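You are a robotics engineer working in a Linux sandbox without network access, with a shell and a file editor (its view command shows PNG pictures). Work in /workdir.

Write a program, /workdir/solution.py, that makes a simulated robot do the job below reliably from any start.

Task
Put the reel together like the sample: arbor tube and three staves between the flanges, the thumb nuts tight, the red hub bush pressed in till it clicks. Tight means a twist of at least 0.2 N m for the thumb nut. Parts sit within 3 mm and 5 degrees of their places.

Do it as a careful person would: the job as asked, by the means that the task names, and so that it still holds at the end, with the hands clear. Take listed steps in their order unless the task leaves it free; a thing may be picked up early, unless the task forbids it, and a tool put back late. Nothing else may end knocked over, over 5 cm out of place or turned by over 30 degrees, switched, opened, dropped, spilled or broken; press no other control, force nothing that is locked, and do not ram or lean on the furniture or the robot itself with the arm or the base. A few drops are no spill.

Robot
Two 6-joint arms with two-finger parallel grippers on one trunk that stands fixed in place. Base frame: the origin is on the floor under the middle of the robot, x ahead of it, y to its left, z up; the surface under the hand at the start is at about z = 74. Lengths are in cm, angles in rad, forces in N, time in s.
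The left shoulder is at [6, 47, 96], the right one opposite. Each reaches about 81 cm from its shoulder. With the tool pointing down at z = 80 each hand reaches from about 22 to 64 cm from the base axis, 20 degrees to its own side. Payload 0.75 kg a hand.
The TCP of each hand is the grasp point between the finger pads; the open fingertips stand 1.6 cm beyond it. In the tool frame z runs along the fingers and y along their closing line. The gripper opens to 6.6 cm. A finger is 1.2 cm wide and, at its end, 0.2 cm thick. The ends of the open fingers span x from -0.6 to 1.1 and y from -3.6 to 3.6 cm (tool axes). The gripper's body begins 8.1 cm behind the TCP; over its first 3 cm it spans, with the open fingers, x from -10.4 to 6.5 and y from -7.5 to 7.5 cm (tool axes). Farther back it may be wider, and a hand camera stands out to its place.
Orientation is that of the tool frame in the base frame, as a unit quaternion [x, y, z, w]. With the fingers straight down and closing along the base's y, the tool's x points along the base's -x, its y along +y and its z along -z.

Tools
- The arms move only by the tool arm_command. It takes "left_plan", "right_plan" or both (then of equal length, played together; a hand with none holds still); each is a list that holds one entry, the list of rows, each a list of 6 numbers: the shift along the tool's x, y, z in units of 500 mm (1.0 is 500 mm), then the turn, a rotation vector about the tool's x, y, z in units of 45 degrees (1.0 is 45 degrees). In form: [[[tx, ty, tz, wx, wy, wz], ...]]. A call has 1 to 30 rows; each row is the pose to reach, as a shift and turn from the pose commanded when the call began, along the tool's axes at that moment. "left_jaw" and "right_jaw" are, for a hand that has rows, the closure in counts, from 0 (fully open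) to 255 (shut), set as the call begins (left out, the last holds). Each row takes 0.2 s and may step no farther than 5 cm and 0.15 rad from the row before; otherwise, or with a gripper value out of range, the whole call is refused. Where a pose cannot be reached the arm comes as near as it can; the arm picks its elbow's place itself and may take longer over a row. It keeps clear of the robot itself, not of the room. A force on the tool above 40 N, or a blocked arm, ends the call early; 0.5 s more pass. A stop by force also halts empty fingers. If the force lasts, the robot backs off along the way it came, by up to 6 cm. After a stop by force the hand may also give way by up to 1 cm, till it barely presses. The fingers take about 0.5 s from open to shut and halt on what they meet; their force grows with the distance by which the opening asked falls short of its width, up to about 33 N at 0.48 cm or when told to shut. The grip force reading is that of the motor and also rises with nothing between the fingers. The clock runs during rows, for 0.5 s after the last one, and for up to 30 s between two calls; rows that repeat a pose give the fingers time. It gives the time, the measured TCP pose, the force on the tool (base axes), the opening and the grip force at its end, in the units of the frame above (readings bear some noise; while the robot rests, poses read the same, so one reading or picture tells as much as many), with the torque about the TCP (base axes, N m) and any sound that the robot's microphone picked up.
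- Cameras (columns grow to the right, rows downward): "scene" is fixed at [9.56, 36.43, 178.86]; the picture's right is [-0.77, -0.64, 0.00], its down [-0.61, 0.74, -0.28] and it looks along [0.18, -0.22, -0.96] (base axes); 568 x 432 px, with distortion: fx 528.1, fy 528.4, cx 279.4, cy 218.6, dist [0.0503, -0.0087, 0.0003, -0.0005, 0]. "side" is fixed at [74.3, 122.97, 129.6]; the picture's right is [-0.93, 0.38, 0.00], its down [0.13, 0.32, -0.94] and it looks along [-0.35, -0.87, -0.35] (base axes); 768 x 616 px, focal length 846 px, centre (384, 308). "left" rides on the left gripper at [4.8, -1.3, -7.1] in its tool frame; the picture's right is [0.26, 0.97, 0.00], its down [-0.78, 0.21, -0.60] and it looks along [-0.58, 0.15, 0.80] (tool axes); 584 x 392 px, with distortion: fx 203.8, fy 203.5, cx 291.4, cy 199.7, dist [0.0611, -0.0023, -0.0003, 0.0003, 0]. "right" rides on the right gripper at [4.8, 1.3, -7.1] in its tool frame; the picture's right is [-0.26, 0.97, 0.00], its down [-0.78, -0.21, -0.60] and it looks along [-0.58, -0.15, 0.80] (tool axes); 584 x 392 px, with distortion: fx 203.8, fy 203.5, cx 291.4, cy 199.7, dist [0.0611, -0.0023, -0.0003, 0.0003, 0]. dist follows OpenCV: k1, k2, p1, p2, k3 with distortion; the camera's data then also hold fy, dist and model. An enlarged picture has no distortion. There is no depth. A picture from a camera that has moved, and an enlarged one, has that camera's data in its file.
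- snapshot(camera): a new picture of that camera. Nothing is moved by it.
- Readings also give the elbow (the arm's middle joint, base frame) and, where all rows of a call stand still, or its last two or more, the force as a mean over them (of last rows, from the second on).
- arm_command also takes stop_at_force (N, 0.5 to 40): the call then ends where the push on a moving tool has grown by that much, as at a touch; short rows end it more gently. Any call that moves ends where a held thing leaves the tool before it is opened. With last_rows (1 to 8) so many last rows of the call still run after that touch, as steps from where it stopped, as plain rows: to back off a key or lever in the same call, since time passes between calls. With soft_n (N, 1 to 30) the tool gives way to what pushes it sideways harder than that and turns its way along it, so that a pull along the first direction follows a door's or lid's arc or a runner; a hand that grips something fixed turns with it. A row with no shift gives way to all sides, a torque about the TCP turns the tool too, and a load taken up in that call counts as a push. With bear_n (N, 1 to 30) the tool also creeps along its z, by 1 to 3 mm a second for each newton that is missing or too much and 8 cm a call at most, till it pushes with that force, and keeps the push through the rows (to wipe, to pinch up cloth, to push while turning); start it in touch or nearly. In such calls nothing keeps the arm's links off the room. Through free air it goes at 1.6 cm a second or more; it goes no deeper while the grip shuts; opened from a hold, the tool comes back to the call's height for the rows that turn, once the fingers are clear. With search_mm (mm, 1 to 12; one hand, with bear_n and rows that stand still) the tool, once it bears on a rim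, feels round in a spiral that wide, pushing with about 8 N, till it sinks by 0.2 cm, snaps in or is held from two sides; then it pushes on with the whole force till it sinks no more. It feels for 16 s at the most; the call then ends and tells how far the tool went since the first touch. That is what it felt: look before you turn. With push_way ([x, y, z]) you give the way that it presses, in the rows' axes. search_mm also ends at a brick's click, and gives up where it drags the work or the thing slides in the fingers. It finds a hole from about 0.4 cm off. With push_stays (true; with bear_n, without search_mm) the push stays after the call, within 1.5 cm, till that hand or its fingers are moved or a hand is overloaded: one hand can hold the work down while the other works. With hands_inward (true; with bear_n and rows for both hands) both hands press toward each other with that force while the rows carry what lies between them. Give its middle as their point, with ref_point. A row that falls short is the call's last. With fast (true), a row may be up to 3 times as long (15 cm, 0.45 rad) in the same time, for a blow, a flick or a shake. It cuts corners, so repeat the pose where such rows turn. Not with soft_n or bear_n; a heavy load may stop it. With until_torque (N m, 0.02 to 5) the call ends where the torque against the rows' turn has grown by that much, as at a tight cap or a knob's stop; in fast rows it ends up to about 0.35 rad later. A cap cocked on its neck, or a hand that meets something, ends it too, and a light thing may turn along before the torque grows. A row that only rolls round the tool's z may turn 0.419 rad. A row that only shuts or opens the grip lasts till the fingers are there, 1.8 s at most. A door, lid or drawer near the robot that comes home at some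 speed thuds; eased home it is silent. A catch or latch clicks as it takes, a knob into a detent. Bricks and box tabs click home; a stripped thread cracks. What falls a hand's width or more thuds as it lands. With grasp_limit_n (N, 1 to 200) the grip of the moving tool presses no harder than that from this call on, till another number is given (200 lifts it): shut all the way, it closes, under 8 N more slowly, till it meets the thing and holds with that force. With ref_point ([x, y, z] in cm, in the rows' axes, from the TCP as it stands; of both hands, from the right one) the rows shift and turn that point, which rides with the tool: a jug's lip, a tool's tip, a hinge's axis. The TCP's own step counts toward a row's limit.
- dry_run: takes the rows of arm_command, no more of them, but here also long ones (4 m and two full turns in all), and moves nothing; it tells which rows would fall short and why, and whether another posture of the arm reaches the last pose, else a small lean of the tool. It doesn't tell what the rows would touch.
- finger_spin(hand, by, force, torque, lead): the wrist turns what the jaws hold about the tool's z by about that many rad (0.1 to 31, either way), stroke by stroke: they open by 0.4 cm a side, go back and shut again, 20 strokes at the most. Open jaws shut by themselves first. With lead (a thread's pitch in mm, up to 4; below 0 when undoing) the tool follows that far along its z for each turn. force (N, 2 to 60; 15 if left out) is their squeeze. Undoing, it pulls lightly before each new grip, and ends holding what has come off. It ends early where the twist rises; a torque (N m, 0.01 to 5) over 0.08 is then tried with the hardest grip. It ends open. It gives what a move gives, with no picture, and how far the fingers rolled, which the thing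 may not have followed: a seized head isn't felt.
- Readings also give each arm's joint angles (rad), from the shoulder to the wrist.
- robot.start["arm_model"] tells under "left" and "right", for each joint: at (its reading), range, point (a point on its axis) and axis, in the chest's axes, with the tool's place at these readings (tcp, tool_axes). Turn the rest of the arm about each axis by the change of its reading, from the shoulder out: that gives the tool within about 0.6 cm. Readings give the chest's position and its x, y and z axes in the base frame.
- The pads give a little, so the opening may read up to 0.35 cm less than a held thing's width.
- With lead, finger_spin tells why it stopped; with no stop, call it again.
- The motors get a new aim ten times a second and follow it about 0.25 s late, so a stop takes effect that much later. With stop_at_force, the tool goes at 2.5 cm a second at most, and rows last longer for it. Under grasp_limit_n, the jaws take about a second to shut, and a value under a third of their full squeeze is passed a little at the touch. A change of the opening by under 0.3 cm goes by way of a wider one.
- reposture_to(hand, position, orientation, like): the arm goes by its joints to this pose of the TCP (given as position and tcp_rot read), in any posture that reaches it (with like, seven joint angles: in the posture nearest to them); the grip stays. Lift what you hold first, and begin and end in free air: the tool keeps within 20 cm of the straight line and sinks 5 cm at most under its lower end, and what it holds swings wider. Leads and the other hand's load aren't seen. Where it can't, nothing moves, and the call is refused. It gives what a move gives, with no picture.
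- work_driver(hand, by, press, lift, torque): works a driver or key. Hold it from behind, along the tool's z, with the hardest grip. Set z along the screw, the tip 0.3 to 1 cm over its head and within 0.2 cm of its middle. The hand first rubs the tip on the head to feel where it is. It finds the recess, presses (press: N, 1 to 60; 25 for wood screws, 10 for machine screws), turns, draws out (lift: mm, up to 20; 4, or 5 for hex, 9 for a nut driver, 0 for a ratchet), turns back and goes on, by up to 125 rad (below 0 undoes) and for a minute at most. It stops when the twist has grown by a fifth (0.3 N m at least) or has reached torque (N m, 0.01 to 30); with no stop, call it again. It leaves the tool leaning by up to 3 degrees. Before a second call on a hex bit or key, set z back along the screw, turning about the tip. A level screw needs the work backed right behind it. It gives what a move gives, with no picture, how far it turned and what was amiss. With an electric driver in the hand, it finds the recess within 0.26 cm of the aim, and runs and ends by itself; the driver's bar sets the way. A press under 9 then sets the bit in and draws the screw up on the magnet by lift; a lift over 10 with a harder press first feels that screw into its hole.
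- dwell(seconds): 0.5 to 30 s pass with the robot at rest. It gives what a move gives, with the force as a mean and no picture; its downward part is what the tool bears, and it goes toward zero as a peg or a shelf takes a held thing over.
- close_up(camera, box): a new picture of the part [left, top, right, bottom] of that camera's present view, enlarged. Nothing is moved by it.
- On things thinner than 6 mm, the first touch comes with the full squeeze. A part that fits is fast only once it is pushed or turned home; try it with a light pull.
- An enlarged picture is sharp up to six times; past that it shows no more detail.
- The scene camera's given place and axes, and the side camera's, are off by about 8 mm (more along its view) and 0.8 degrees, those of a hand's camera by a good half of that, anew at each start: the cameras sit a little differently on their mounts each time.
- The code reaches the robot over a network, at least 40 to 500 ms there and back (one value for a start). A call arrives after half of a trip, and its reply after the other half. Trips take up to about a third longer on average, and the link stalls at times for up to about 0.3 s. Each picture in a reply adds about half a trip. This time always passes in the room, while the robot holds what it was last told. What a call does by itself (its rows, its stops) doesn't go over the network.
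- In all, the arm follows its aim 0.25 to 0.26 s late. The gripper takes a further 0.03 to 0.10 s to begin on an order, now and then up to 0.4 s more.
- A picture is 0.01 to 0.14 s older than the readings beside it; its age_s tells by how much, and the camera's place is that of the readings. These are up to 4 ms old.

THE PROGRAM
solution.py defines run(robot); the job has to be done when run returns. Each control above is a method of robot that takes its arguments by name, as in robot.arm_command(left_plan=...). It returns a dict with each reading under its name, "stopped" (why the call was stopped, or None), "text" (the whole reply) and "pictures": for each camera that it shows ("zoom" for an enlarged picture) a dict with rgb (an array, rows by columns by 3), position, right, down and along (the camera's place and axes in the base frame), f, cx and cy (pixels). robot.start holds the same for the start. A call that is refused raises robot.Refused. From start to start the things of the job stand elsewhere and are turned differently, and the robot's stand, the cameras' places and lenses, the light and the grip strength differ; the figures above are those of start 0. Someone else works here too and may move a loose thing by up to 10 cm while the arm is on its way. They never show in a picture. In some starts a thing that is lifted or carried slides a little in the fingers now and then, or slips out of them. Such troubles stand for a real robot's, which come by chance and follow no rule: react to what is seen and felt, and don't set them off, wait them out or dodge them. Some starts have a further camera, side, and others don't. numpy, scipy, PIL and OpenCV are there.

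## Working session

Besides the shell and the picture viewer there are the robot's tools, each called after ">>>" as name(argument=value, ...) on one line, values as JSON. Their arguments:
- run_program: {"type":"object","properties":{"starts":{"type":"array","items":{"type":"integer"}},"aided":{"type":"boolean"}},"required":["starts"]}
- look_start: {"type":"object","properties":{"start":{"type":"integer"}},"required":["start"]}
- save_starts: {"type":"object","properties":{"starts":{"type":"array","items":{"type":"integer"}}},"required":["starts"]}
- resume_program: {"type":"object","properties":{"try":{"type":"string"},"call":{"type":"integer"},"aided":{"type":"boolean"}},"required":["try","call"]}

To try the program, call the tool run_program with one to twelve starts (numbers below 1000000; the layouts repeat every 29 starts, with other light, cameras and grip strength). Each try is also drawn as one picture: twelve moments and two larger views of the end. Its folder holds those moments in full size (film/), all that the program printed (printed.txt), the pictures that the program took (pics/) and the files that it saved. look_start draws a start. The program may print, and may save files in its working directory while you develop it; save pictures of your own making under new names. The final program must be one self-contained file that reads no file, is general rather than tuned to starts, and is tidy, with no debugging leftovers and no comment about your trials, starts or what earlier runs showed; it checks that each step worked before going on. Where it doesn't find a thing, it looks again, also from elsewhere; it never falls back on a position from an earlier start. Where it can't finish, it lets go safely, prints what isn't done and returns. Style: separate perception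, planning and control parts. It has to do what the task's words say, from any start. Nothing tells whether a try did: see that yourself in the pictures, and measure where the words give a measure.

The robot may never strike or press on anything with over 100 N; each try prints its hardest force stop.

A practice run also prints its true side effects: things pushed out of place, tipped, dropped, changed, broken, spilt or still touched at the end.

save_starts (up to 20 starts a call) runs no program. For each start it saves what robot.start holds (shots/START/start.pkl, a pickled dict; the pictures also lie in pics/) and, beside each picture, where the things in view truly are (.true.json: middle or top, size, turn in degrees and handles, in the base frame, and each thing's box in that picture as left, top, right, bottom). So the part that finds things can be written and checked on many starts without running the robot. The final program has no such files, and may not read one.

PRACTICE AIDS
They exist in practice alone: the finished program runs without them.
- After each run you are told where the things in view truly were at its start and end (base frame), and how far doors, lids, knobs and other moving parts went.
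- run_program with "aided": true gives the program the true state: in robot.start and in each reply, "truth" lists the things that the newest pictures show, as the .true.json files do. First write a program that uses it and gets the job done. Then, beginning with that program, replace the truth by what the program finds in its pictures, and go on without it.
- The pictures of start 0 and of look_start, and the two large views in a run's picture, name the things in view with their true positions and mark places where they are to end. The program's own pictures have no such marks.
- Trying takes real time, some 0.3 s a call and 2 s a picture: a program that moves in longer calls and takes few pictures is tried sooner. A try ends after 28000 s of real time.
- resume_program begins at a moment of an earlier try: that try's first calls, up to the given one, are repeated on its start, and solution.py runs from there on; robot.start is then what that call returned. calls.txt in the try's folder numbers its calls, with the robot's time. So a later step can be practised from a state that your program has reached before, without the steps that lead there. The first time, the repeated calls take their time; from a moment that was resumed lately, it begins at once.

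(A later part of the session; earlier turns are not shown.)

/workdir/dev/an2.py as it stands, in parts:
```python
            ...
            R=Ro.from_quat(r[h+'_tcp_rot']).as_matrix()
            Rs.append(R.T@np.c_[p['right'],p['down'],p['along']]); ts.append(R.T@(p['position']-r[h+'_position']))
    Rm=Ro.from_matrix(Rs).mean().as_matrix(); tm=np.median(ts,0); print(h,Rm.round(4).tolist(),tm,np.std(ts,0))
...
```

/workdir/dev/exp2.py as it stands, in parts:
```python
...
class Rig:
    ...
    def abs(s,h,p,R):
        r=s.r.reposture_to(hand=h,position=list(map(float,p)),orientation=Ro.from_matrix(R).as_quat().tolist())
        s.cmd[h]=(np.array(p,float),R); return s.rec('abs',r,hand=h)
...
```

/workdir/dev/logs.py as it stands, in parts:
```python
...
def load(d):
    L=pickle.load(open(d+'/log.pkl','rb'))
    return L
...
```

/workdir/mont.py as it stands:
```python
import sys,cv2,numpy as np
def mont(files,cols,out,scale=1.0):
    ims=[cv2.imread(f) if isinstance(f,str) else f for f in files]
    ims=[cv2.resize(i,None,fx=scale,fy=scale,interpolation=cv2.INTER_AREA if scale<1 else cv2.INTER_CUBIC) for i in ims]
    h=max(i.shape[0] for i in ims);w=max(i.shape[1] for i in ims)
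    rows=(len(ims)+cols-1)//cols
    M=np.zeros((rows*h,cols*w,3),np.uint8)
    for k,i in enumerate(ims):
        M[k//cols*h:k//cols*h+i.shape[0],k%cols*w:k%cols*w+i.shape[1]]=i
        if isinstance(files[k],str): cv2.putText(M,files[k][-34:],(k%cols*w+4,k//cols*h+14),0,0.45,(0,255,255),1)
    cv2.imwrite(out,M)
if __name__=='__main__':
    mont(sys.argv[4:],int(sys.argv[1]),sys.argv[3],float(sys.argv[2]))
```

View /workdir/view/a.png

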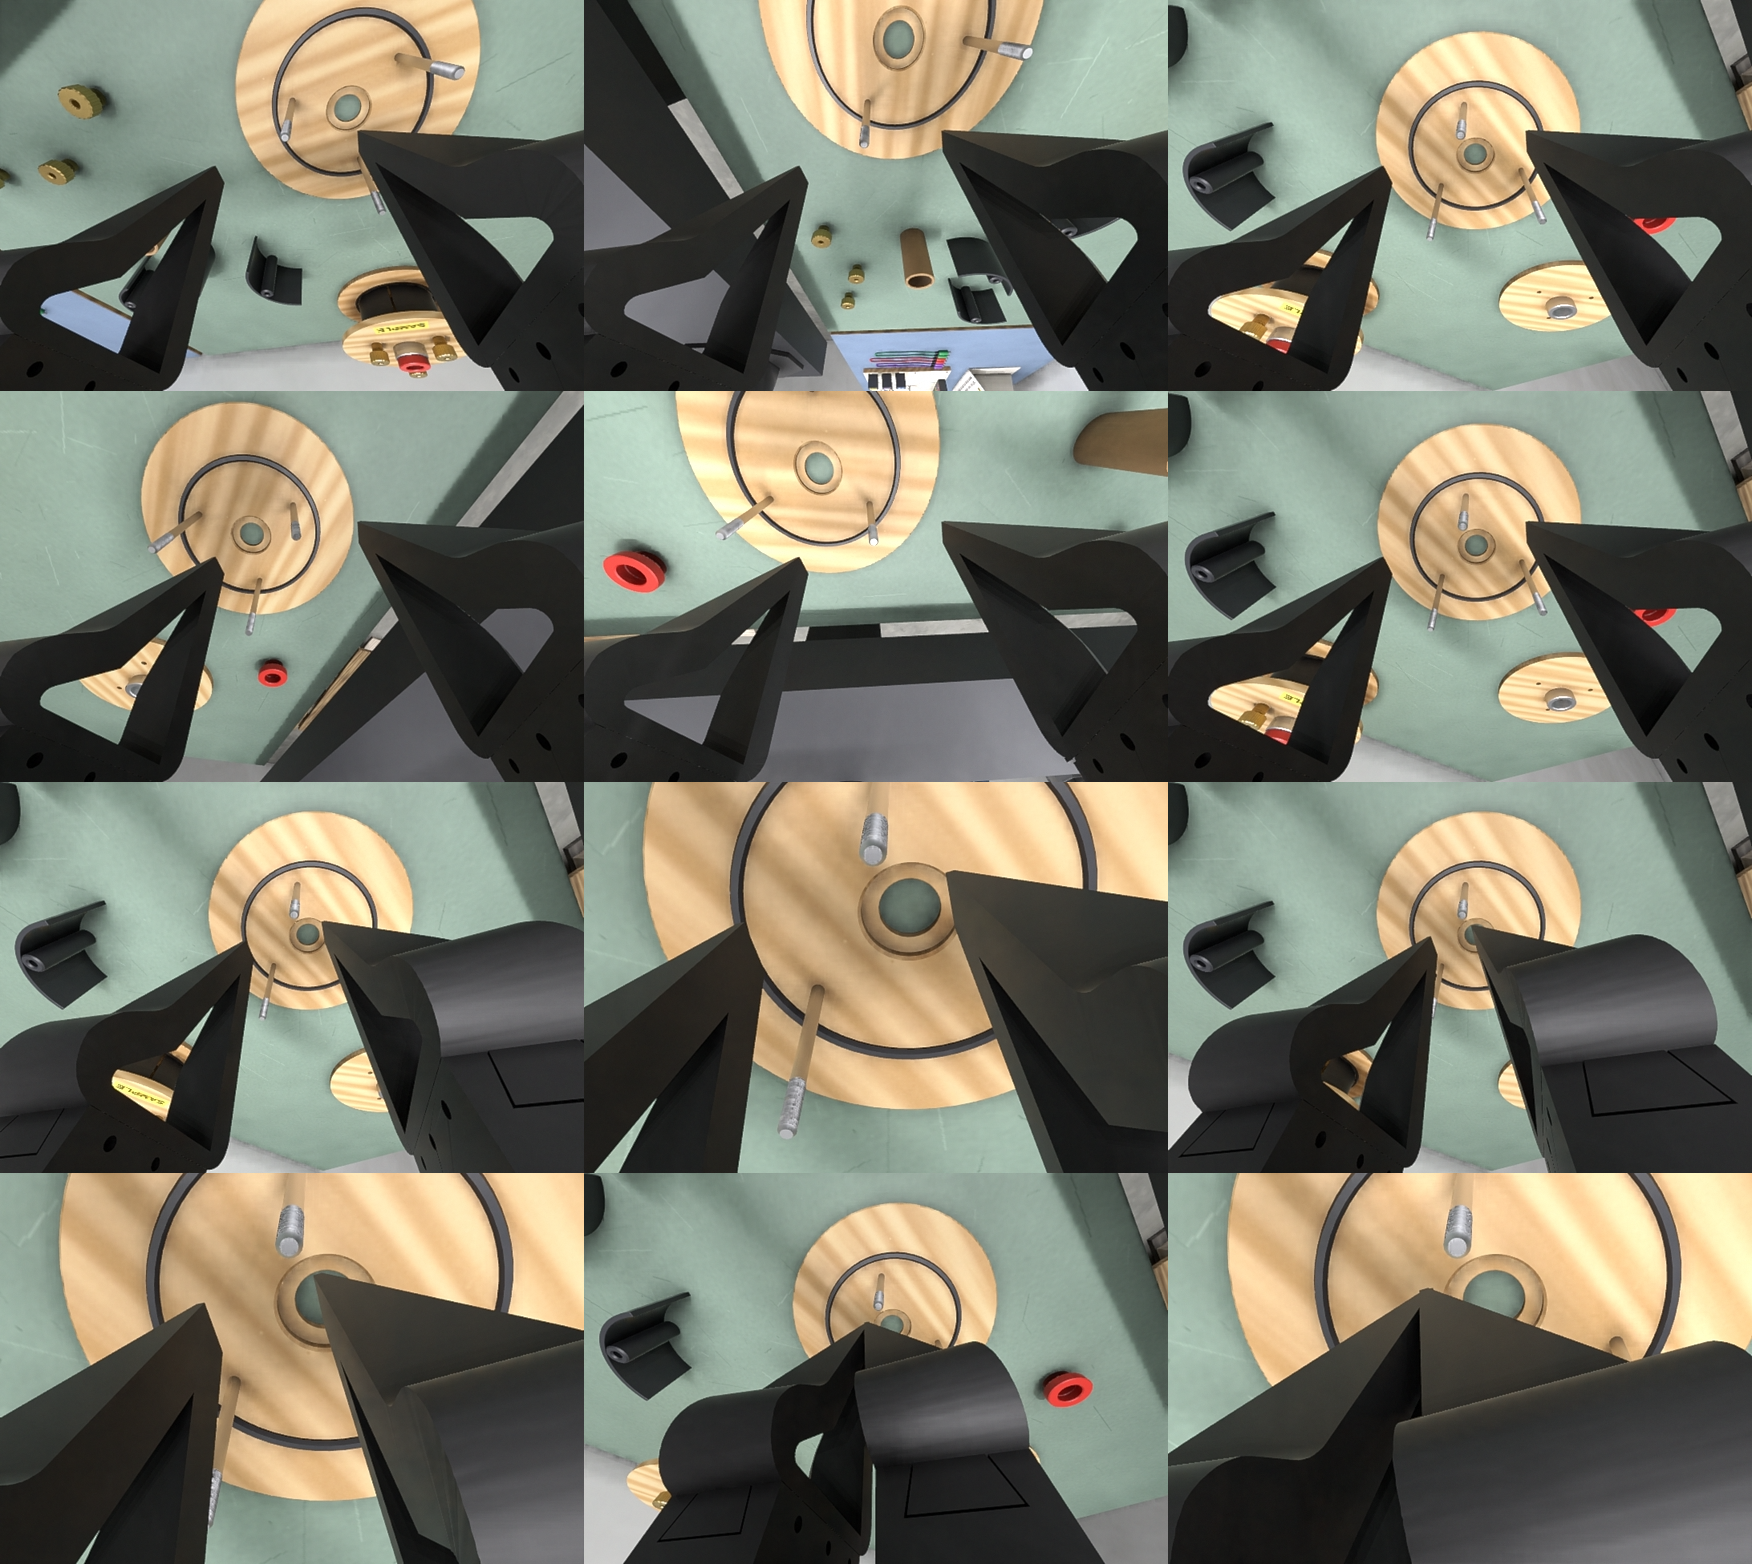

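```bash
cd /workdir; mkdir -p src; cat > src/a_geometry.py <<'E'
"""Assembles the cable reel: tube, staves, upper flange, thumb nuts and hub bush.

Lengths are in cm, angles in rad, forces in N.  A pose is a 4 x 4 matrix.
"""
import itertools
import math

import cv2
import numpy as np
from scipy.spatial.transform import Rotation

# ======================================================================
# Geometry
# ======================================================================

UP = np.array([0.0, 0.0, 1.0])
THIRD = 2 * math.pi / 3


def rot(vector):
    return cv2.Rodrigues(np.asarray(vector, float))[0]


def rotvec(matrix):
    return Rotation.from_matrix(matrix[:3, :3]).as_rotvec()


def pose(position=(0, 0, 0), rotation=None):
    result = np.eye(4)
    result[:3, 3] = position
    if rotation is not None:
        result[:3, :3] = rotation
    return result


def upright(x, y, z, yaw=0.0):
    return pose((x, y, z), rot(UP * yaw))


def inv(frame):
    return pose(-frame[:3, :3].T @ frame[:3, 3], frame[:3, :3].T)


def apply(frame, points):
    return np.asarray(points, float) @ frame[:3, :3].T + frame[:3, 3]


def shifted(frame, shift):
    return pose(frame[:3, 3] + shift, frame[:3, :3])


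def raised(frame, height):
    return shifted(frame, UP * height)


def gap(goal, now):
    """Shift and turn, in base axes, that lead from one pose to another."""
    return np.r_[goal[:3, 3] - now[:3, 3], rotvec(goal[:3, :3] @ now[:3, :3].T)]


def between(start, end, share):
    step = gap(end, start) * share
    return pose(start[:3, 3] + step[:3], rot(step[3:]) @ start[:3, :3])


def squared_up(matrix):
    left, _, right = np.linalg.svd(matrix)
    return left @ right


def norm(vector):
    return float(np.linalg.norm(vector))


def unit(vectors):
    vectors = np.asarray(vectors, float)
    return vectors / np.maximum(np.linalg.norm(vectors, axis=-1, keepdims=True), 1e-12)


def wrap(angle, period=2 * math.pi):
    return (angle + period / 2) % period - period / 2


def heading(angle):
    return np.array([math.cos(angle), math.sin(angle), 0.0])


def bearing(vector):
    return math.atan2(vector[1], vector[0])


def yaw_of(frame):
    return bearing(frame[:3, 0])


def tilt_of(frame):
    return math.acos(np.clip(frame[2, 2], -1, 1))
E
cat > src/b_shapes.py <<'E'
from a_geometry import *
# ======================================================================
# Shapes of the parts
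# ======================================================================


class Lathe:
    """A solid of revolution about a vertical axis, or a sector of one.

    The profile lists (radius, height, crease) counter-clockwise; crease is the weight of the
    corner as an edge where both its faces are seen.
    """

    def __init__(self, material, profile, at=(0, 0), half_span=None, weight=1.0):
        self.material, self.half_span, self.weight = material, half_span, weight
        self.at = np.array([at[0], at[1], 0.0])
        profile = np.array(profile, float)
        self.corners, self.crease = profile[:, :2], profile[:, 2]
        self.sides = np.roll(self.corners, -1, 0) - self.corners
        self.normals = unit(self.sides[:, ::-1] * [1, -1])

    def edges(self, eye, spacing):
        """Rows of point, tangent, outward direction, weight, is-outline and corner number."""
        eye = eye - self.at
        rows = self._circles(eye, spacing) + self._uprights(eye, spacing)
        rows = np.concatenate(rows) if rows else np.zeros((0, 12))
        rows[:, :3] += self.at
        rows[:, 9] *= self.weight
        return rows

    def _circles(self, eye, spacing):
        rows = []
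        half = self.half_span or math.pi
        for i, (radius, height) in enumerate(self.corners):
            if radius == 0:
                continue
            count = int(np.clip(2 * half * radius / spacing, 12, 260))
            angle = ((np.arange(count) + 0.5) / count * 2 - 1) * half
            out = np.c_[np.cos(angle), np.sin(angle), np.zeros(count)]
            sight = np.c_[out @ eye - radius, np.full(count, eye[2] - height)]
            before, after = self.normals[i - 1], self.normals[i]
            seen_before, seen_after = sight @ before > 0, sight @ after > 0
            convex = before[0] * after[1] - before[1] * after[0] > 0
            outline = (seen_before != seen_after) & convex
            weight = np.where(outline, 1.0, self.crease[i] * (seen_before & seen_after))
            away = unit(before + after)
            rows.append(np.c_[out * radius + UP * height, np.cross(UP, out), out * away[0] + UP * away[1],
                              weight, outline, np.full(count, i)][weight > 0])
        return rows

    def _uprights(self, eye, spacing):
        rows = []
        distance = math.hypot(eye[0], eye[1])
        for i, ((radius, height), (step, rise)) in enumerate(zip(self.corners, self.sides)):
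            if step != 0 or radius == 0:
                continue
            lines = []
            if rise > 0 and distance > radius:
                for sign in (-1, 1):
                    angle = wrap(bearing(eye) + sign * math.acos(radius / distance))
                    if abs(angle) < (self.half_span or 4):
                        lines.append((heading(angle), heading(angle)))
            for sign in (-1, 1) if self.half_span else ():
                out = heading(sign * self.half_span)
                face, end = out * np.sign(rise), np.cross(UP, out) * sign
                sight = eye - out * radius
                if (sight @ face > 0) != (sight @ end > 0):
                    lines.append((out, unit(face + end)))
            steep = distance / max(norm(eye - UP * height), 1e-6)
            count = int(np.clip(abs(rise) * steep / spacing, 1, 40))
            for out, away in lines:
                points = out * radius + np.outer(height + rise * (np.arange(count) + 0.5) / count, UP)
                rows.append(np.c_[points, np.tile(np.r_[UP, away, 1, 1, 100 + i], (count, 1))])
        return rows

    def hides(self, eye, points):
        """Tells for each point whether this solid lies between it and the eye."""
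        start, ray = points - self.at, eye - points
        flat = np.maximum((ray[:, :2] ** 2).sum(1), 1e-9)
        lean = (start[:, :2] * ray[:, :2]).sum(1)
        off = (start[:, :2] ** 2).sum(1)
        nearest = np.clip(-lean / flat, 0, 1)
        close = off + 2 * lean * nearest + flat * nearest ** 2 < self.corners[:, 0].max() ** 2
        hidden = np.zeros(len(points), bool)
        if not close.any():
            return hidden
        start, ray = start[close], ray[close]
        flat, lean, off = flat[close, None], lean[close, None], off[close, None]
        (r0, z0), (dr, dz) = self.corners.T, self.sides.T
        base, slope = r0 * dz + dr * (start[:, 2:] - z0), dr * ray[:, 2:]
        a, b, c = flat * dz ** 2 - slope ** 2, lean * dz ** 2 - base * slope, off * dz ** 2 - base ** 2
        with np.errstate(invalid="ignore", divide="ignore"):
            root = np.sqrt(np.where(dz == 0, 0, b * b - a * c))
            for t in ((-b + root) / a, (-b - root) / a):
                x, y, z = (start[:, k:k + 1] + t * ray[:, k:k + 1] for k in range(3))
                share = np.where(dz == 0, (np.hypot(x, y) - r0) / dr, (z - z0) / dz)
                hit = (t > 0) & (t < 1) & (share >= 0) & (share <= 1)
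                if self.half_span:
                    hit &= np.abs(np.arctan2(y, x)) < self.half_span
                hidden[close] |= hit.any(1)
        return hidden


class Shape:
    """A rigid part.  Its period is the turn about z that leaves it the same (0 for any turn)."""

    def __init__(self, name, solids, radius, height, period):
        self.name, self.solids, self.radius, self.height, self.period = name, solids, radius, height, period
        self.middle = UP * height / 2

    def edges(self, eye, spacing):
        rows = [solid.edges(eye, spacing) for solid in self.solids]
        return np.concatenate([np.c_[part, np.full(len(part), MATERIALS.index(solid.material)), np.full(len(part), i)]
                               for i, (solid, part) in enumerate(zip(self.solids, rows))])

    def hides(self, eye, points):
        return np.any([solid.hides(eye, points) for solid in self.solids], axis=0)


class Hole(Lathe):
    """The rim of a hole in a plate: it gives edges but hides nothing."""

    def __init__(self, radius, height, at):
        super().__init__("wood", [(radius, height, 1), (radius, height - 0.01, 0), (0, height - 0.01, 0)], at)
        self.normals = np.array([[-1.0, 0], [0, -1], [0, 1]])

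    def edges(self, eye, spacing):
        rows = super().edges(eye, spacing / 2)
        return rows[rows[:, 11] == 0]

    def hides(self, eye, points):
        return np.zeros(len(points), bool)


def sleeve(inner, outer, low, high, chamfer, crease=0.5):
    c = chamfer
    return [(inner + c, low, crease), (outer - c, low, 0), (outer, low + c, crease), (outer, high - c, crease),
            (outer - c, high, 0), (inner + c, high, 0), (inner, high - c, crease), (inner, low + c, 0)]


MATERIALS = ("wood", "black", "steel", "card", "brass", "red")
PLATE = 0.9
ROD_CIRCLE = 5.0
ROD_TOP = 9.2
RECESS_FLOOR = 0.5
RODS = [heading(k * THIRD) * ROD_CIRCLE for k in range(3)]

LOWER = Shape("lower flange", [
    Lathe("wood", [(1.2, 0, 0), (9.9, 0, 0), (10, 0.1, 0), (10, 0.8, 0.5), (9.9, PLATE, 0), (1.95, PLATE, 0.5),
                   (1.95, RECESS_FLOOR, 0), (1.2, RECESS_FLOOR, 0.5)]),
    Lathe("black", [(6.25, PLATE, 0), (6.65, PLATE, 0), (6.65, 1.1, 0), (6.25, 1.1, 0)]),
    *[Lathe("steel", [(0, PLATE, 0), (0.3, PLATE, 0), (0.3, 9.1, 0), (0.2, ROD_TOP, 0.5), (0, ROD_TOP, 0)], rod)
      for rod in RODS]], 10.0, ROD_TOP, THIRD)
UPPER = Shape("upper flange", [
    Lathe("wood", [(1.9, 0, 0), (9.65, 0, 0), (9.65, PLATE, 0.7), (1.9, PLATE, 0)]),
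    Lathe("steel", [(1.5, PLATE, 0), (2.2, PLATE, 0), (2.2, 2.4, 0.5), (2.1, 2.5, 0), (1.6, 2.5, 0), (1.5, 2.4, 0.5)]),
    *[Hole(0.36, PLATE, rod) for rod in RODS]], 9.65, 2.5, THIRD)
TUBE = Shape("arbor tube", [Lathe("card", sleeve(1.45, 1.8, 0, 7.3, 0.1))], 1.8, 7.3, 0)
STAVE = Shape("stave", [
    Lathe("black", [(5.8, 0, 0), (6.2, 0, 0), (6.2, 6, 0.7), (5.8, 6, 0.7)], (-ROD_CIRCLE, 0), math.radians(59)),
    Lathe("black", sleeve(0.35, 0.8, 0, 6, 0.1))], 5.7, 6.0, 2 * math.pi)
NUT = Shape("thumb nut", [
    Lathe("brass", [(0.4, 0, 0), (0.7, 0, 0), (0.8, 0.1, 0), (0.8, 1.2, 0), (1.17, 1.2, 0), (1.27, 1.3, 0),
                    (1.27, 2.4, 0.5), (1.17, 2.5, 0), (0.4, 2.5, 0.5), (0.3, 2.4, 0), (0.3, 0.1, 0)])], 1.3, 2.5, 0)
BUSH = Shape("hub bush", [
    Lathe("red", [(1.2, 0, 0), (1.4, 0, 0), (1.5, 0.1, 0), (1.5, 1.4, 0), (2.05, 1.4, 0), (2.15, 1.5, 0),
                  (2.15, 2.3, 0.5), (2.05, 2.4, 0), (1.3, 2.4, 0), (1.2, 2.3, 0.5)])], 2.15, 2.4, 0)
E
cat > src/c_fitting.py <<'E'
from b_shapes import *
# ======================================================================
# Perception: fitting shapes to the edges in pictures
# ======================================================================


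class Picture:
    """An undistorted picture with its lens data and the camera pose that came with it."""

    def __init__(self, data):
        self.rgb = np.ascontiguousarray(data["rgb"], np.uint8)
        self.f = float(data["f"])
        self.centre = np.array([data["cx"], data["cy"]], float) - 0.5
        self.size = np.array(self.rgb.shape[1::-1])
        self.given = pose(data["position"], squared_up(np.c_[data["right"], data["down"], data["along"]]))
        self.tones = cv2.GaussianBlur(np.log(self.rgb.astype(np.float32) + 40), (0, 0), 0.8)
        self.covered = np.zeros(self.rgb.shape[:2], bool)

    def project(self, points):
        return points[..., :2] / np.maximum(points[..., 2:], 0.05) * self.f + self.centre

    def rays(self, pixels):
        flat = (np.asarray(pixels, float) - self.centre) / self.f
        return np.concatenate([flat, np.ones_like(flat[..., :1])], -1)

    def shows(self, pixels, margin=3):
        inside = np.all((pixels >= margin) & (pixels <= self.size - 1 - margin), axis=-1)
        column, row = np.clip(np.rint(pixels), 0, self.size - 1).astype(int).T
        return inside & ~self.covered[row, column]

    def sample(self, pixels):
        return cv2.remap(self.tones, pixels.astype(np.float32), None, cv2.INTER_LINEAR, borderMode=cv2.BORDER_REPLICATE)


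class Unknown:
    """A pose to be estimated, with the spread of its guess along and about its own axes."""

    def __init__(self, guess, shift=0.0, turn=0.0):
        self.guess, self.value = guess.copy(), guess.copy()
        self.spread = np.maximum(np.r_[np.ones(3) * shift, np.ones(3) * turn], 1e-5)
        self.free = self.spread.max() > 1e-5
        self.doubt = self.spread.copy()

    def strain(self):
        change = inv(self.guess) @ self.value
        return np.r_[change[:3, 3], rotvec(change)] / self.spread


def chained(chain):
    result = np.eye(4)
    for link in chain:
        result = result @ link.value
    return result


class Sighting:
    """One shape in one picture.  Camera and shape are placed by chains of poses from a common frame."""

    CANDIDATES = 4

    def __init__(self, picture, camera, shape, place, used=True):
        self.picture, self.camera, self.shape, self.place, self.used = picture, camera, shape, place, used
        self.edges = np.zeros((0, 14))
        self.miss = np.zeros(0)

    def in_camera(self):
        return inv(chained(self.camera)) @ chained(self.place)

    def trace(self, others, pitch=5.0, margin=3):
        """Samples the edges that the camera should see."""
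        frame = self.in_camera()
        eye = inv(frame)[:3, 3]
        edges = self.shape.edges(eye, pitch * norm(eye - self.shape.middle) / self.picture.f)
        points = apply(frame, edges[:, :3] + 0.012 * edges[:, 6:9])
        keep = (points[:, 2] > 0.5) & self.picture.shows(self.picture.project(points), margin)
        edges, points = edges[keep], points[keep]
        for other in others:
            if other.picture is self.picture and len(edges):
                back = inv(other.in_camera())
                keep = ~other.shape.hides(back[:3, 3], apply(back, points))
                edges, points = edges[keep], points[keep]
        self.edges = edges
        self.pixels, self.across = self.outline(frame)

    def outline(self, frame):
        """Pixels of the sampled edges, and their normals pointing out of the shape."""
        pixels, ahead, outside = (self.picture.project(apply(frame, self.edges[:, :3] + step))
                                  for step in (0, 0.01 * self.edges[:, 3:6], 0.01 * self.edges[:, 6:9]))
        across = unit((ahead - pixels)[:, ::-1] * [1, -1])
        return pixels, across * np.where(((outside - pixels) * across).sum(1) < 0, -1, 1)[:, None]

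    def search(self, reach):
        """Finds the strongest steps in tone across each sampled edge."""
        offsets = np.arange(-reach - 2, reach + 2.01, 1.0)
        line = self.pixels[:, None] + offsets[:, None] * self.across[:, None]
        along = 1.5 * self.across[:, None, ::-1] * [1, -1]
        left, middle, right = (self.picture.sample(line + k * along) for k in (-1, 0, 1))
        tones = (left + middle + right) / 3
        step = (tones[:, 2:] - tones[:, :-2]) / 2
        size = contrast(step)
        sideways = contrast((right - left)[:, 1:-1] / 3)
        low, peak, high = size[:, :-2], size[:, 1:-1], size[:, 2:]
        found = (peak > low) & (peak >= high) & (peak > 0.018) & (peak > 1.5 * sideways[:, 1:-1])
        worth = found * peak / (peak + 0.06) * self.plausible(step[:, 1:-1])
        where = offsets[2:-2] + 0.5 * (high - low) / np.maximum(2 * peak - low - high, 1e-6) * found
        best = np.argsort(-worth, axis=1)[:, :self.CANDIDATES]
        self.worth = np.take_along_axis(worth, best, 1)
        self.where = np.take_along_axis(where, best, 1)

    def plausible(self, step):
        """Weighs steps by whether they go the way they should where the material ends."""
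        expected = LEAVING[self.edges[:, 12].astype(int)] * self.edges[:, 10:11]
        return np.where((step * expected[:, None]).sum(2) < -0.004, 0.15, 1.0)

    def match(self, scale):
        """Residuals in pixels and weights of the candidates that suit the present poses best."""
        moved = ((self.picture.project(apply(self.in_camera(), self.edges[:, :3])) - self.pixels) * self.across).sum(1)
        miss = self.where - moved[:, None]
        weight = self.worth / (1 + (miss / scale) ** 2) ** 2
        best = weight.argmax(1)[:, None]
        self.weight = np.take_along_axis(weight, best, 1)[:, 0] * self.edges[:, 9]
        self.miss = np.where(self.weight > 0, np.take_along_axis(miss, best, 1)[:, 0], 99.0)

    def slopes(self):
        """For each free pose in the chains: how the edges move across themselves as it changes."""
        points = apply(self.in_camera(), self.edges[:, :3])
        pull = np.c_[self.across, -(self.across * points[:, :2]).sum(1) / points[:, 2]] * self.picture.f / points[:, 2:]
        for sign, chain in ((-1, self.camera), (1, self.place)):
            for i, link in enumerate(chain):
                if link.free:
                    back = inv(chained(chain[:i + 1])) @ chained(self.camera)
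                    local = pull @ back[:3, :3].T
                    yield link, sign * np.c_[local, np.cross(apply(back, points), local)]

    def tolerance(self):
        """How far, in pixels, a true edge may lie from the model's."""
        return 0.9 + 0.02 * self.picture.f / norm(apply(self.in_camera(), self.shape.middle))

    def agreement(self):
        """The share of the expected edges that the picture bears out."""
        if len(self.miss) < 8:
            return 0.0
        return float(np.average(np.abs(self.miss) < 1.3 * self.tolerance(), weights=self.edges[:, 9]))


LEAVING = np.array([{"wood": (-1, 0.5, 0.5), "black": (0.3, 0.3, 0.3), "red": (-1, 1, 0)}.get(name, (0, 0, 0))
                    for name in MATERIALS])


def contrast(step):
    """Size of a step in log tones; a change of hue counts for more than one of brightness."""
    grey = step.mean(-1)
    return np.sqrt(grey ** 2 + 2.5 * ((step - grey[..., None]) ** 2).sum(-1))


def fit(sightings, reaches=(10, 5, 3)):
    """Moves the free poses till the shapes' edges lie on those in the pictures."""
    links = list({id(link): link for s in sightings for link in s.camera + s.place if link.free}.values())
    slot = {id(link): slice(6 * i, 6 * i + 6) for i, link in enumerate(links)}
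    for reach in reaches:
        active = []
        for sighting in sightings:
            sighting.miss = np.zeros(0)
            if sighting.used:
                sighting.trace(sightings)
                if len(sighting.edges):
                    sighting.search(int(reach + sighting.tolerance()))
                    active.append(sighting)
        for share in (0.6, 0.45, 0.3, 0.22, 0.15):
            matrix, vector = np.zeros((6 * len(links),) * 2), np.zeros(6 * len(links))
            for sighting in active:
                scale = max(share * reach, sighting.tolerance())
                sighting.match(scale)
                rows = np.zeros((len(sighting.edges), len(vector)))
                for link, slope in sighting.slopes():
                    rows[:, slot[id(link)]] += slope
                weighted = rows.T * sighting.weight / scale ** 2
                matrix += weighted @ rows
                vector += weighted @ sighting.miss
            for link in links:
                own = slot[id(link)]
                matrix[own, own] += np.diag(link.spread ** -2)
                vector[own] -= link.strain() / link.spread
            covariance = np.linalg.inv(matrix)
            change = covariance @ vector
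            for link in links:
                own = slot[id(link)]
                link.value = link.value @ pose(change[own][:3], rot(change[own][3:]))
                link.doubt = np.sqrt(np.diag(covariance)[own])
                link.covariance = covariance[own, own]
        for sighting in active:
            sighting.match(sighting.tolerance())
E
cat > dev/viz.py <<'E'
import sys; sys.path+=['/workdir/src','/workdir','/workdir/dev']
import cv2,numpy as np
from mont import mont
np.set_printoptions(precision=3,suppress=True,linewidth=220)
def draw(picture,sightings,scale=1,text=None):
    im=cv2.resize(picture.rgb[...,::-1],None,fx=scale,fy=scale,interpolation=cv2.INTER_CUBIC)
    if picture.covered.any():
        cs,_=cv2.findContours(cv2.resize(picture.covered.astype(np.uint8),None,fx=scale,fy=scale),cv2.RETR_LIST,cv2.CHAIN_APPROX_SIMPLE); cv2.drawContours(im,cs,-1,(255,128,0),1)
    for s in sightings:
        if s.picture is picture and len(s.edges):
            px,_=s.outline(s.in_camera())
            ok=np.abs(s.miss)<1.3*s.tolerance() if len(s.miss)==len(px) else np.zeros(len(px),bool)
            for p,o in zip(px,ok):
                cv2.circle(im,tuple((((p+0.5)*scale-0.5)*8).round().astype(int)),8,(0,255,0) if o else (255,0,255),-1,cv2.LINE_AA,3)
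    if text: cv2.putText(im,text,(4,16),0,0.5,(0,255,255),1)
    return im
E
cat > dev/geo1.py <<'E'
from viz import *; from c_fitting import *; import pickle
Z=pickle.load(open('runs/004_start5/zooms.pkl','rb'))
SH={'lower':LOWER,'arbor':TUBE,'upper':UPPER,'barre':STAVE,'hub b':BUSH,'thumb':NUT}
things=[t for c,t,z in Z if c=='scene' and t['name']!='sample']
B=[]
for t in things:
    sh=SH[t['name'][:5]]; T=upright(*t['centre'][:2],74,np.radians(t['yaw']))
    if sh is STAVE: T=T@pose((0.4,0,0))
    B.append((sh,Unknown(T,[0.03,0.03,0] if sh is not STAVE else [0.2,0.03,0],[0,0,0.01])))
cams={};S=[];P=[]
for c,t,z in Z:
    if t['name']=='sample': continue
    p=Picture(z);P.append(p)
    if c not in cams: cams[c]=Unknown(p.given,1,0.02)
    S+=[Sighting(p,[cams[c]],sh,[u]) for sh,u in B]
for sh,u in B: u.free=False
fit([s for s in S if s.picture.f<3000],(70,50,30,20,10))
for sh,u in B: u.free=True
fit(S,(12,8,5))
for c in cams: print(c,cams[c].strain()*cams[c].spread)
for sh,u in B: print(sh.name,u.strain()*u.spread)
mont([draw(P[i],S) for i in (0,1,2,3,6,9)],3,'view/a.png',0.85)
mont([draw(P[i],S,1.5) for i in (10,11,12,16)],2,'view/b.png')
E
time python3 dev/geo1.py
```

```text
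side [ 0.37   0.333 -0.433  0.005  0.     0.012]
scene [-0.046 -1.196 -0.166 -0.011  0.004  0.004]
lower flange [-0.051  0.056 -0.    -0.     0.     0.003]
arbor tube [-0.004 -0.098  0.     0.     0.     0.   ]
upper flange [ 0.155 -0.129 -0.    -0.     0.    -0.001]
stave [ 0.051 -0.037 -0.    -0.     0.    -0.014]
stave [-0.074 -0.077 -0.     0.     0.    -0.015]
stave [-0.092 -0.007  0.    -0.     0.    -0.005]
hub bush [-0.054  0.014 -0.    -0.     0.     0.   ]
thumb nut [-0.032 -0.016  0.     0.     0.    -0.   ]
thumb nut [ 0.016 -0.059  0.     0.    -0.    -0.   ]
thumb nut [ 0.03  -0.016 -0.     0.     0.    -0.   ]
real	0m5.423s
user	0m5.939s
sys	0m0.209s
```

View /workdir/view/a.png

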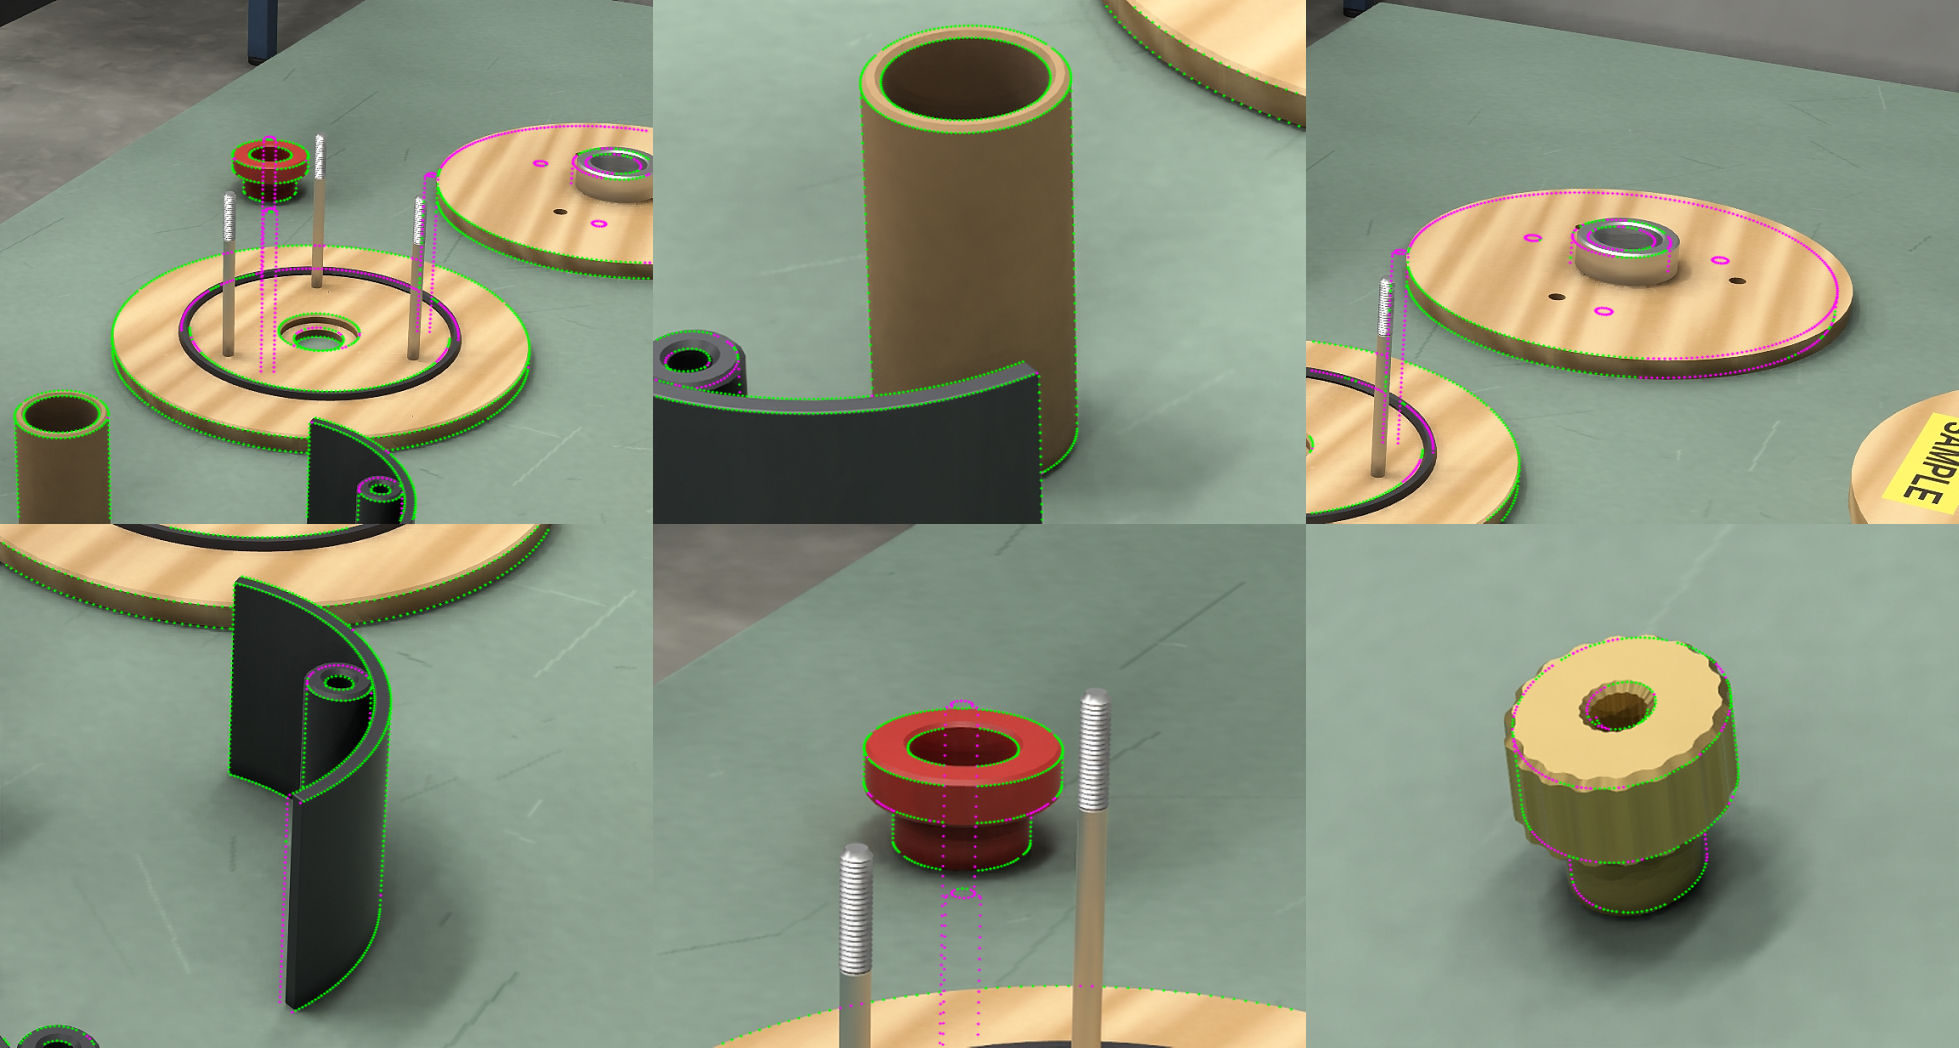

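```bash
cd /workdir; sed -i 's/(9.65, 0, 0), (9.65, PLATE, 0.7)/(10, 0, 0), (10, PLATE, 0.7)/; s/\]\], 9.65, 2.5/]], 10.0, 2.5/; s/(6.25, PLATE, 0), (6.65, PLATE, 0), (6.65, 1.1, 0), (6.25, 1.1, 0)/(6.35, PLATE, 0), (6.75, PLATE, 0), (6.75, 1.1, 0), (6.35, 1.1, 0)/' src/b_shapes.py
cat >> dev/viz.py <<'E'
def shape_report(S,minn=25):
    from c_fitting import apply,UP,unit
    D={}
    for s in S:
        if not len(s.miss): continue
        s.trace(S); s.search(int(3+2.5*s.tolerance())); s.match(2.5*s.tolerance())
        F=s.in_camera(); E=s.edges; p0=s.picture.project(apply(F,E[:,:3]))
        at=np.array([getattr(s.shape.solids[int(i)],'at',np.zeros(3)) for i in E[:,13]]); out=unit((E[:,:3]-at)*[1,1,0])
        J=np.stack([((s.picture.project(apply(F,E[:,:3]+0.01*d))-p0)*s.across).sum(1)/0.01 for d in(out,UP,unit(at))],1)
        for e,j,m,w in zip(E,J,s.miss,s.weight):
            k=int(e[13]); 
            if s.shape.name.endswith('flange') and k>2:k=2
            if w>0.03: D.setdefault((s.shape.name,k,int(e[11])),[]).append(np.r_[j,m,w])
    sh={s.shape.name:s.shape for s in S}
    for k in sorted(D):
        A=np.array(D[k]); 
        if len(A)<minn: continue
        J=A[:,:3].copy(); 
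        if not(k[0].endswith('flange') and k[1]==2): J[:,2]=0
        w=A[:,4]
        for it in range(5):
            H=(J.T*w)@J+np.eye(3)*400; x=np.linalg.solve(H,(J.T*w)@A[:,3]); r=A[:,3]-J@x; w=1/(1+(r/1.0)**2)
        c=sh[k[0]].solids[k[1]].corners[k[2]%100]
        print(k,len(A),c,'d',x.round(3),'sd',np.sqrt(np.diag(np.linalg.inv(H))).round(3)[:2],'rms %.2f'%np.median(abs(r)))
E
sed -i "s/    if sh is STAVE: T=T@pose((0.4,0,0))/    if sh is STAVE: T=T@pose((0.4,0,0))\n    if sh in(LOWER,UPPER): T=T@upright(0,0,0,np.pi\/2)/" dev/geo1.py; echo "shape_report(S)" >> dev/geo1.py; python3 dev/geo1.py | sed 's/  */ /g'
```

```text
side [ 0.465 0.394 -0.389 0.005 -0.001 0.013]
scene [-0.053 -1.014 -0.128 -0.01 0.003 0.003]
lower flange [0.008 0.009 0. 0. 0. 0.003]
arbor tube [-0. -0.054 0. 0. 0. 0. ]
upper flange [ 0.052 0.051 -0. 0. 0. 0.005]
stave [ 0.011 -0.059 -0. -0. 0. -0.014]
stave [-0.041 -0.085 0. 0. 0. -0.016]
stave [-0.075 -0.003 0. -0. 0. -0.005]
hub bush [ 0.01 -0.046 -0. -0. 0. -0. ]
thumb nut [ 0.002 -0.025 0. 0. 0. 0. ]
thumb nut [-0.014 -0.044 -0. 0. -0. 0. ]
thumb nut [ 0.04 -0.031 -0. 0. 0. 0. ]
('arbor tube', 0, 2) 109 [1.8 0.1] d [-0.004 -0.023 0. ] sd [0.004 0.008] rms 0.18
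('arbor tube', 0, 3) 371 [1.8 7.2] d [-0.002 0.001 0. ] sd [0.002 0.002] rms 0.09
('arbor tube', 0, 4) 65 [1.7 7.3] d [0.003 0. 0. ] sd [0.02 0.013] rms 0.08
('arbor tube', 0, 5) 81 [1.55 7.3 ] d [-0.004 0.004 0. ] sd [0.019 0.013] rms 0.09
('arbor tube', 0, 6) 278 [1.45 7.2 ] d [-0.004 0.002 0. ] sd [0.002 0.002] rms 0.08
('arbor tube', 0, 7) 79 [1.45 0.1 ] d [-0.006 -0.013 0. ] sd [0.006 0.049] rms 0.24
('arbor tube', 0, 102) 210 [1.8 0.1] d [-0. 0. 0.] sd [0.001 0.05 ] rms 0.09
('hub bush', 0, 1) 45 [1.4 0. ] d [0.007 0.017 0. ] sd [0.024 0.014] rms 0.17
('hub bush', 0, 4) 68 [2.05 1.4 ] d [ 0.069 -0.017 0. ] sd [0.019 0.011] rms 0.13
('hub bush', 0, 5) 54 [2.15 1.5 ] d [-0.021 -0.097 0. ] sd [0.007 0.015] rms 0.20
('hub bush', 0, 6) 176 [2.15 2.3 ] d [-0.003 0. 0. ] sd [0.003 0.003] rms 0.13
('hub bush', 0, 7) 72 [2.05 2.4 ] d [-0.002 0. 0. ] sd [0.018 0.01 ] rms 0.04
('hub bush', 0, 8) 44 [1.3 2.4] d [-0.01 0.006 0. ] sd [0.023 0.013] rms 0.10
('hub bush', 0, 9) 101 [1.2 2.3] d [-0.013 0.006 0. ] sd [0.004 0.004] rms 0.15
('lower flange', 0, 0) 27 [1.2 0. ] d [-0.007 -0.008 0. ] sd [0.018 0.018] rms 0.14
('lower flange', 0, 1) 132 [9.9 0. ] d [-0.024 -0.033 0. ] sd [0.023 0.017] rms 0.29
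('lower flange', 0, 2) 186 [10. 0.1] d [-0.011 -0.036 0. ] sd [0.006 0.01 ] rms 0.43
('lower flange', 0, 3) 600 [10. 0.8] d [-0.002 -0.009 0. ] sd [0.002 0.003] rms 0.16
('lower flange', 0, 4) 170 [9.9 0.9] d [ 0.021 -0.014 0. ] sd [0.021 0.011] rms 0.07
('lower flange', 0, 5) 109 [1.95 0.9 ] d [0.005 0.005 0. ] sd [0.006 0.008] rms 0.36
('lower flange', 0, 7) 63 [1.2 0.5] d [-0.015 -0.092 0. ] sd [0.008 0.01 ] rms 0.29
('lower flange', 1, 2) 251 [6.75 1.1 ] d [-0.006 0.062 0. ] sd [0.006 0.006] rms 0.21
('lower flange', 1, 3) 235 [6.35 1.1 ] d [-0.043 0.021 0. ] sd [0.006 0.006] rms 0.36
('lower flange', 2, 2) 33 [0.3 9.1] d [-0.027 -0.007 0.008] sd [0.011 0.021] rms 0.54
('lower flange', 2, 3) 94 [0.2 9.2] d [-0.007 0.011 0. ] sd [0.005 0.004] rms 0.32
('lower flange', 2, 101) 408 [0.3 0.9] d [-0.02 0. 0.008] sd [0.001 0.05 ] rms 0.23
('stave', 0, 0) 254 [5.8 0. ] d [-0.018 0.036 0. ] sd [0.003 0.008] rms 0.25
('stave', 0, 1) 334 [6.2 0. ] d [0.001 0.025 0. ] sd [0.003 0.004] rms 0.14
('stave', 0, 2) 958 [6.2 6. ] d [-0.007 -0.009 0. ] sd [0.001 0.001] rms 0.30
('stave', 0, 3) 873 [5.8 6. ] d [ 0.014 -0.011 0. ] sd [0.001 0.002] rms 0.44
('stave', 0, 101) 336 [6.2 0. ] d [-0.002 0. 0. ] sd [0.001 0.05 ] rms 0.11
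('stave', 0, 103) 191 [5.8 6. ] d [ 0.069 -0. 0. ] sd [0.003 0.05 ] rms 1.01
('stave', 1, 2) 52 [0.8 0.1] d [ 0.077 -0.002 0. ] sd [0.009 0.048] rms 0.95
('stave', 1, 3) 242 [0.8 5.9] d [ 0.029 -0.008 0. ] sd [0.003 0.004] rms 1.26
('stave', 1, 4) 66 [0.7 6. ] d [0.003 0.022 0. ] sd [0.026 0.02 ] rms 0.69
('stave', 1, 5) 35 [0.45 6. ] d [ 0.01 -0.006 0. ] sd [0.034 0.025] rms 1.23
('stave', 1, 6) 133 [0.35 5.9 ] d [ 0.011 -0.034 0. ] sd [0.004 0.005] rms 1.14
('stave', 1, 102) 79 [0.8 0.1] d [ 0.03 -0. 0. ] sd [0.004 0.05 ] rms 0.98
('thumb nut', 0, 1) 85 [0.7 0. ] d [0.028 0.003 0. ] sd [0.017 0.012] rms 0.47
('thumb nut', 0, 2) 87 [0.8 0.1] d [-0.015 -0.029 0. ] sd [0.005 0.008] rms 1.02
('thumb nut', 0, 4) 133 [1.17 1.2 ] d [0.068 0.05 0. ] sd [0.015 0.011] rms 0.92
('thumb nut', 0, 5) 228 [1.27 1.3 ] d [-0.001 -0.033 0. ] sd [0.003 0.006] rms 1.07
('thumb nut', 0, 6) 599 [1.27 2.4 ] d [ 0.006 -0.007 0. ] sd [0.001 0.002] rms 1.18
('thumb nut', 0, 7) 151 [1.17 2.5 ] d [0.015 0.022 0. ] sd [0.013 0.009] rms 0.86
('thumb nut', 0, 8) 261 [0.4 2.5] d [0.029 0.014 0. ] sd [0.002 0.002] rms 0.64
('thumb nut', 0, 9) 65 [0.3 2.4] d [0.031 0.034 0. ] sd [0.007 0.012] rms 1.91
('thumb nut', 0, 102) 48 [0.8 0.1] d [-0.015 -0. 0. ] sd [0.003 0.05 ] rms 2.00
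('thumb nut', 0, 105) 132 [1.27 1.3 ] d [ 0.004 -0. 0. ] sd [0.001 0.05 ] rms 0.83
('upper flange', 0, 1) 369 [10. 0.] d [-0.012 -0.011 0. ] sd [0.004 0.005] rms 0.13
('upper flange', 0, 2) 729 [10. 0.9] d [ 0.001 -0.003 0. ] sd [0.002 0.003] rms 0.08
('upper flange', 1, 2) 114 [2.2 2.4] d [ 0.053 -0.03 0. ] sd [0.007 0.007] rms 0.36
('upper flange', 1, 3) 42 [2.1 2.5] d [0.044 0.017 0. ] sd [0.034 0.019] rms 0.07
('upper flange', 1, 4) 33 [1.6 2.5] d [ 0.019 -0.015 0. ] sd [0.035 0.02 ] rms 0.08
('upper flange', 1, 5) 87 [1.5 2.4] d [ 0.057 -0.014 0. ] sd [0.008 0.008] rms 0.29
('upper flange', 2, 0) 137 [0.36 0.9 ] d [ 0.009 -0.004 0.003] sd [0.005 0.006] rms 0.09
```

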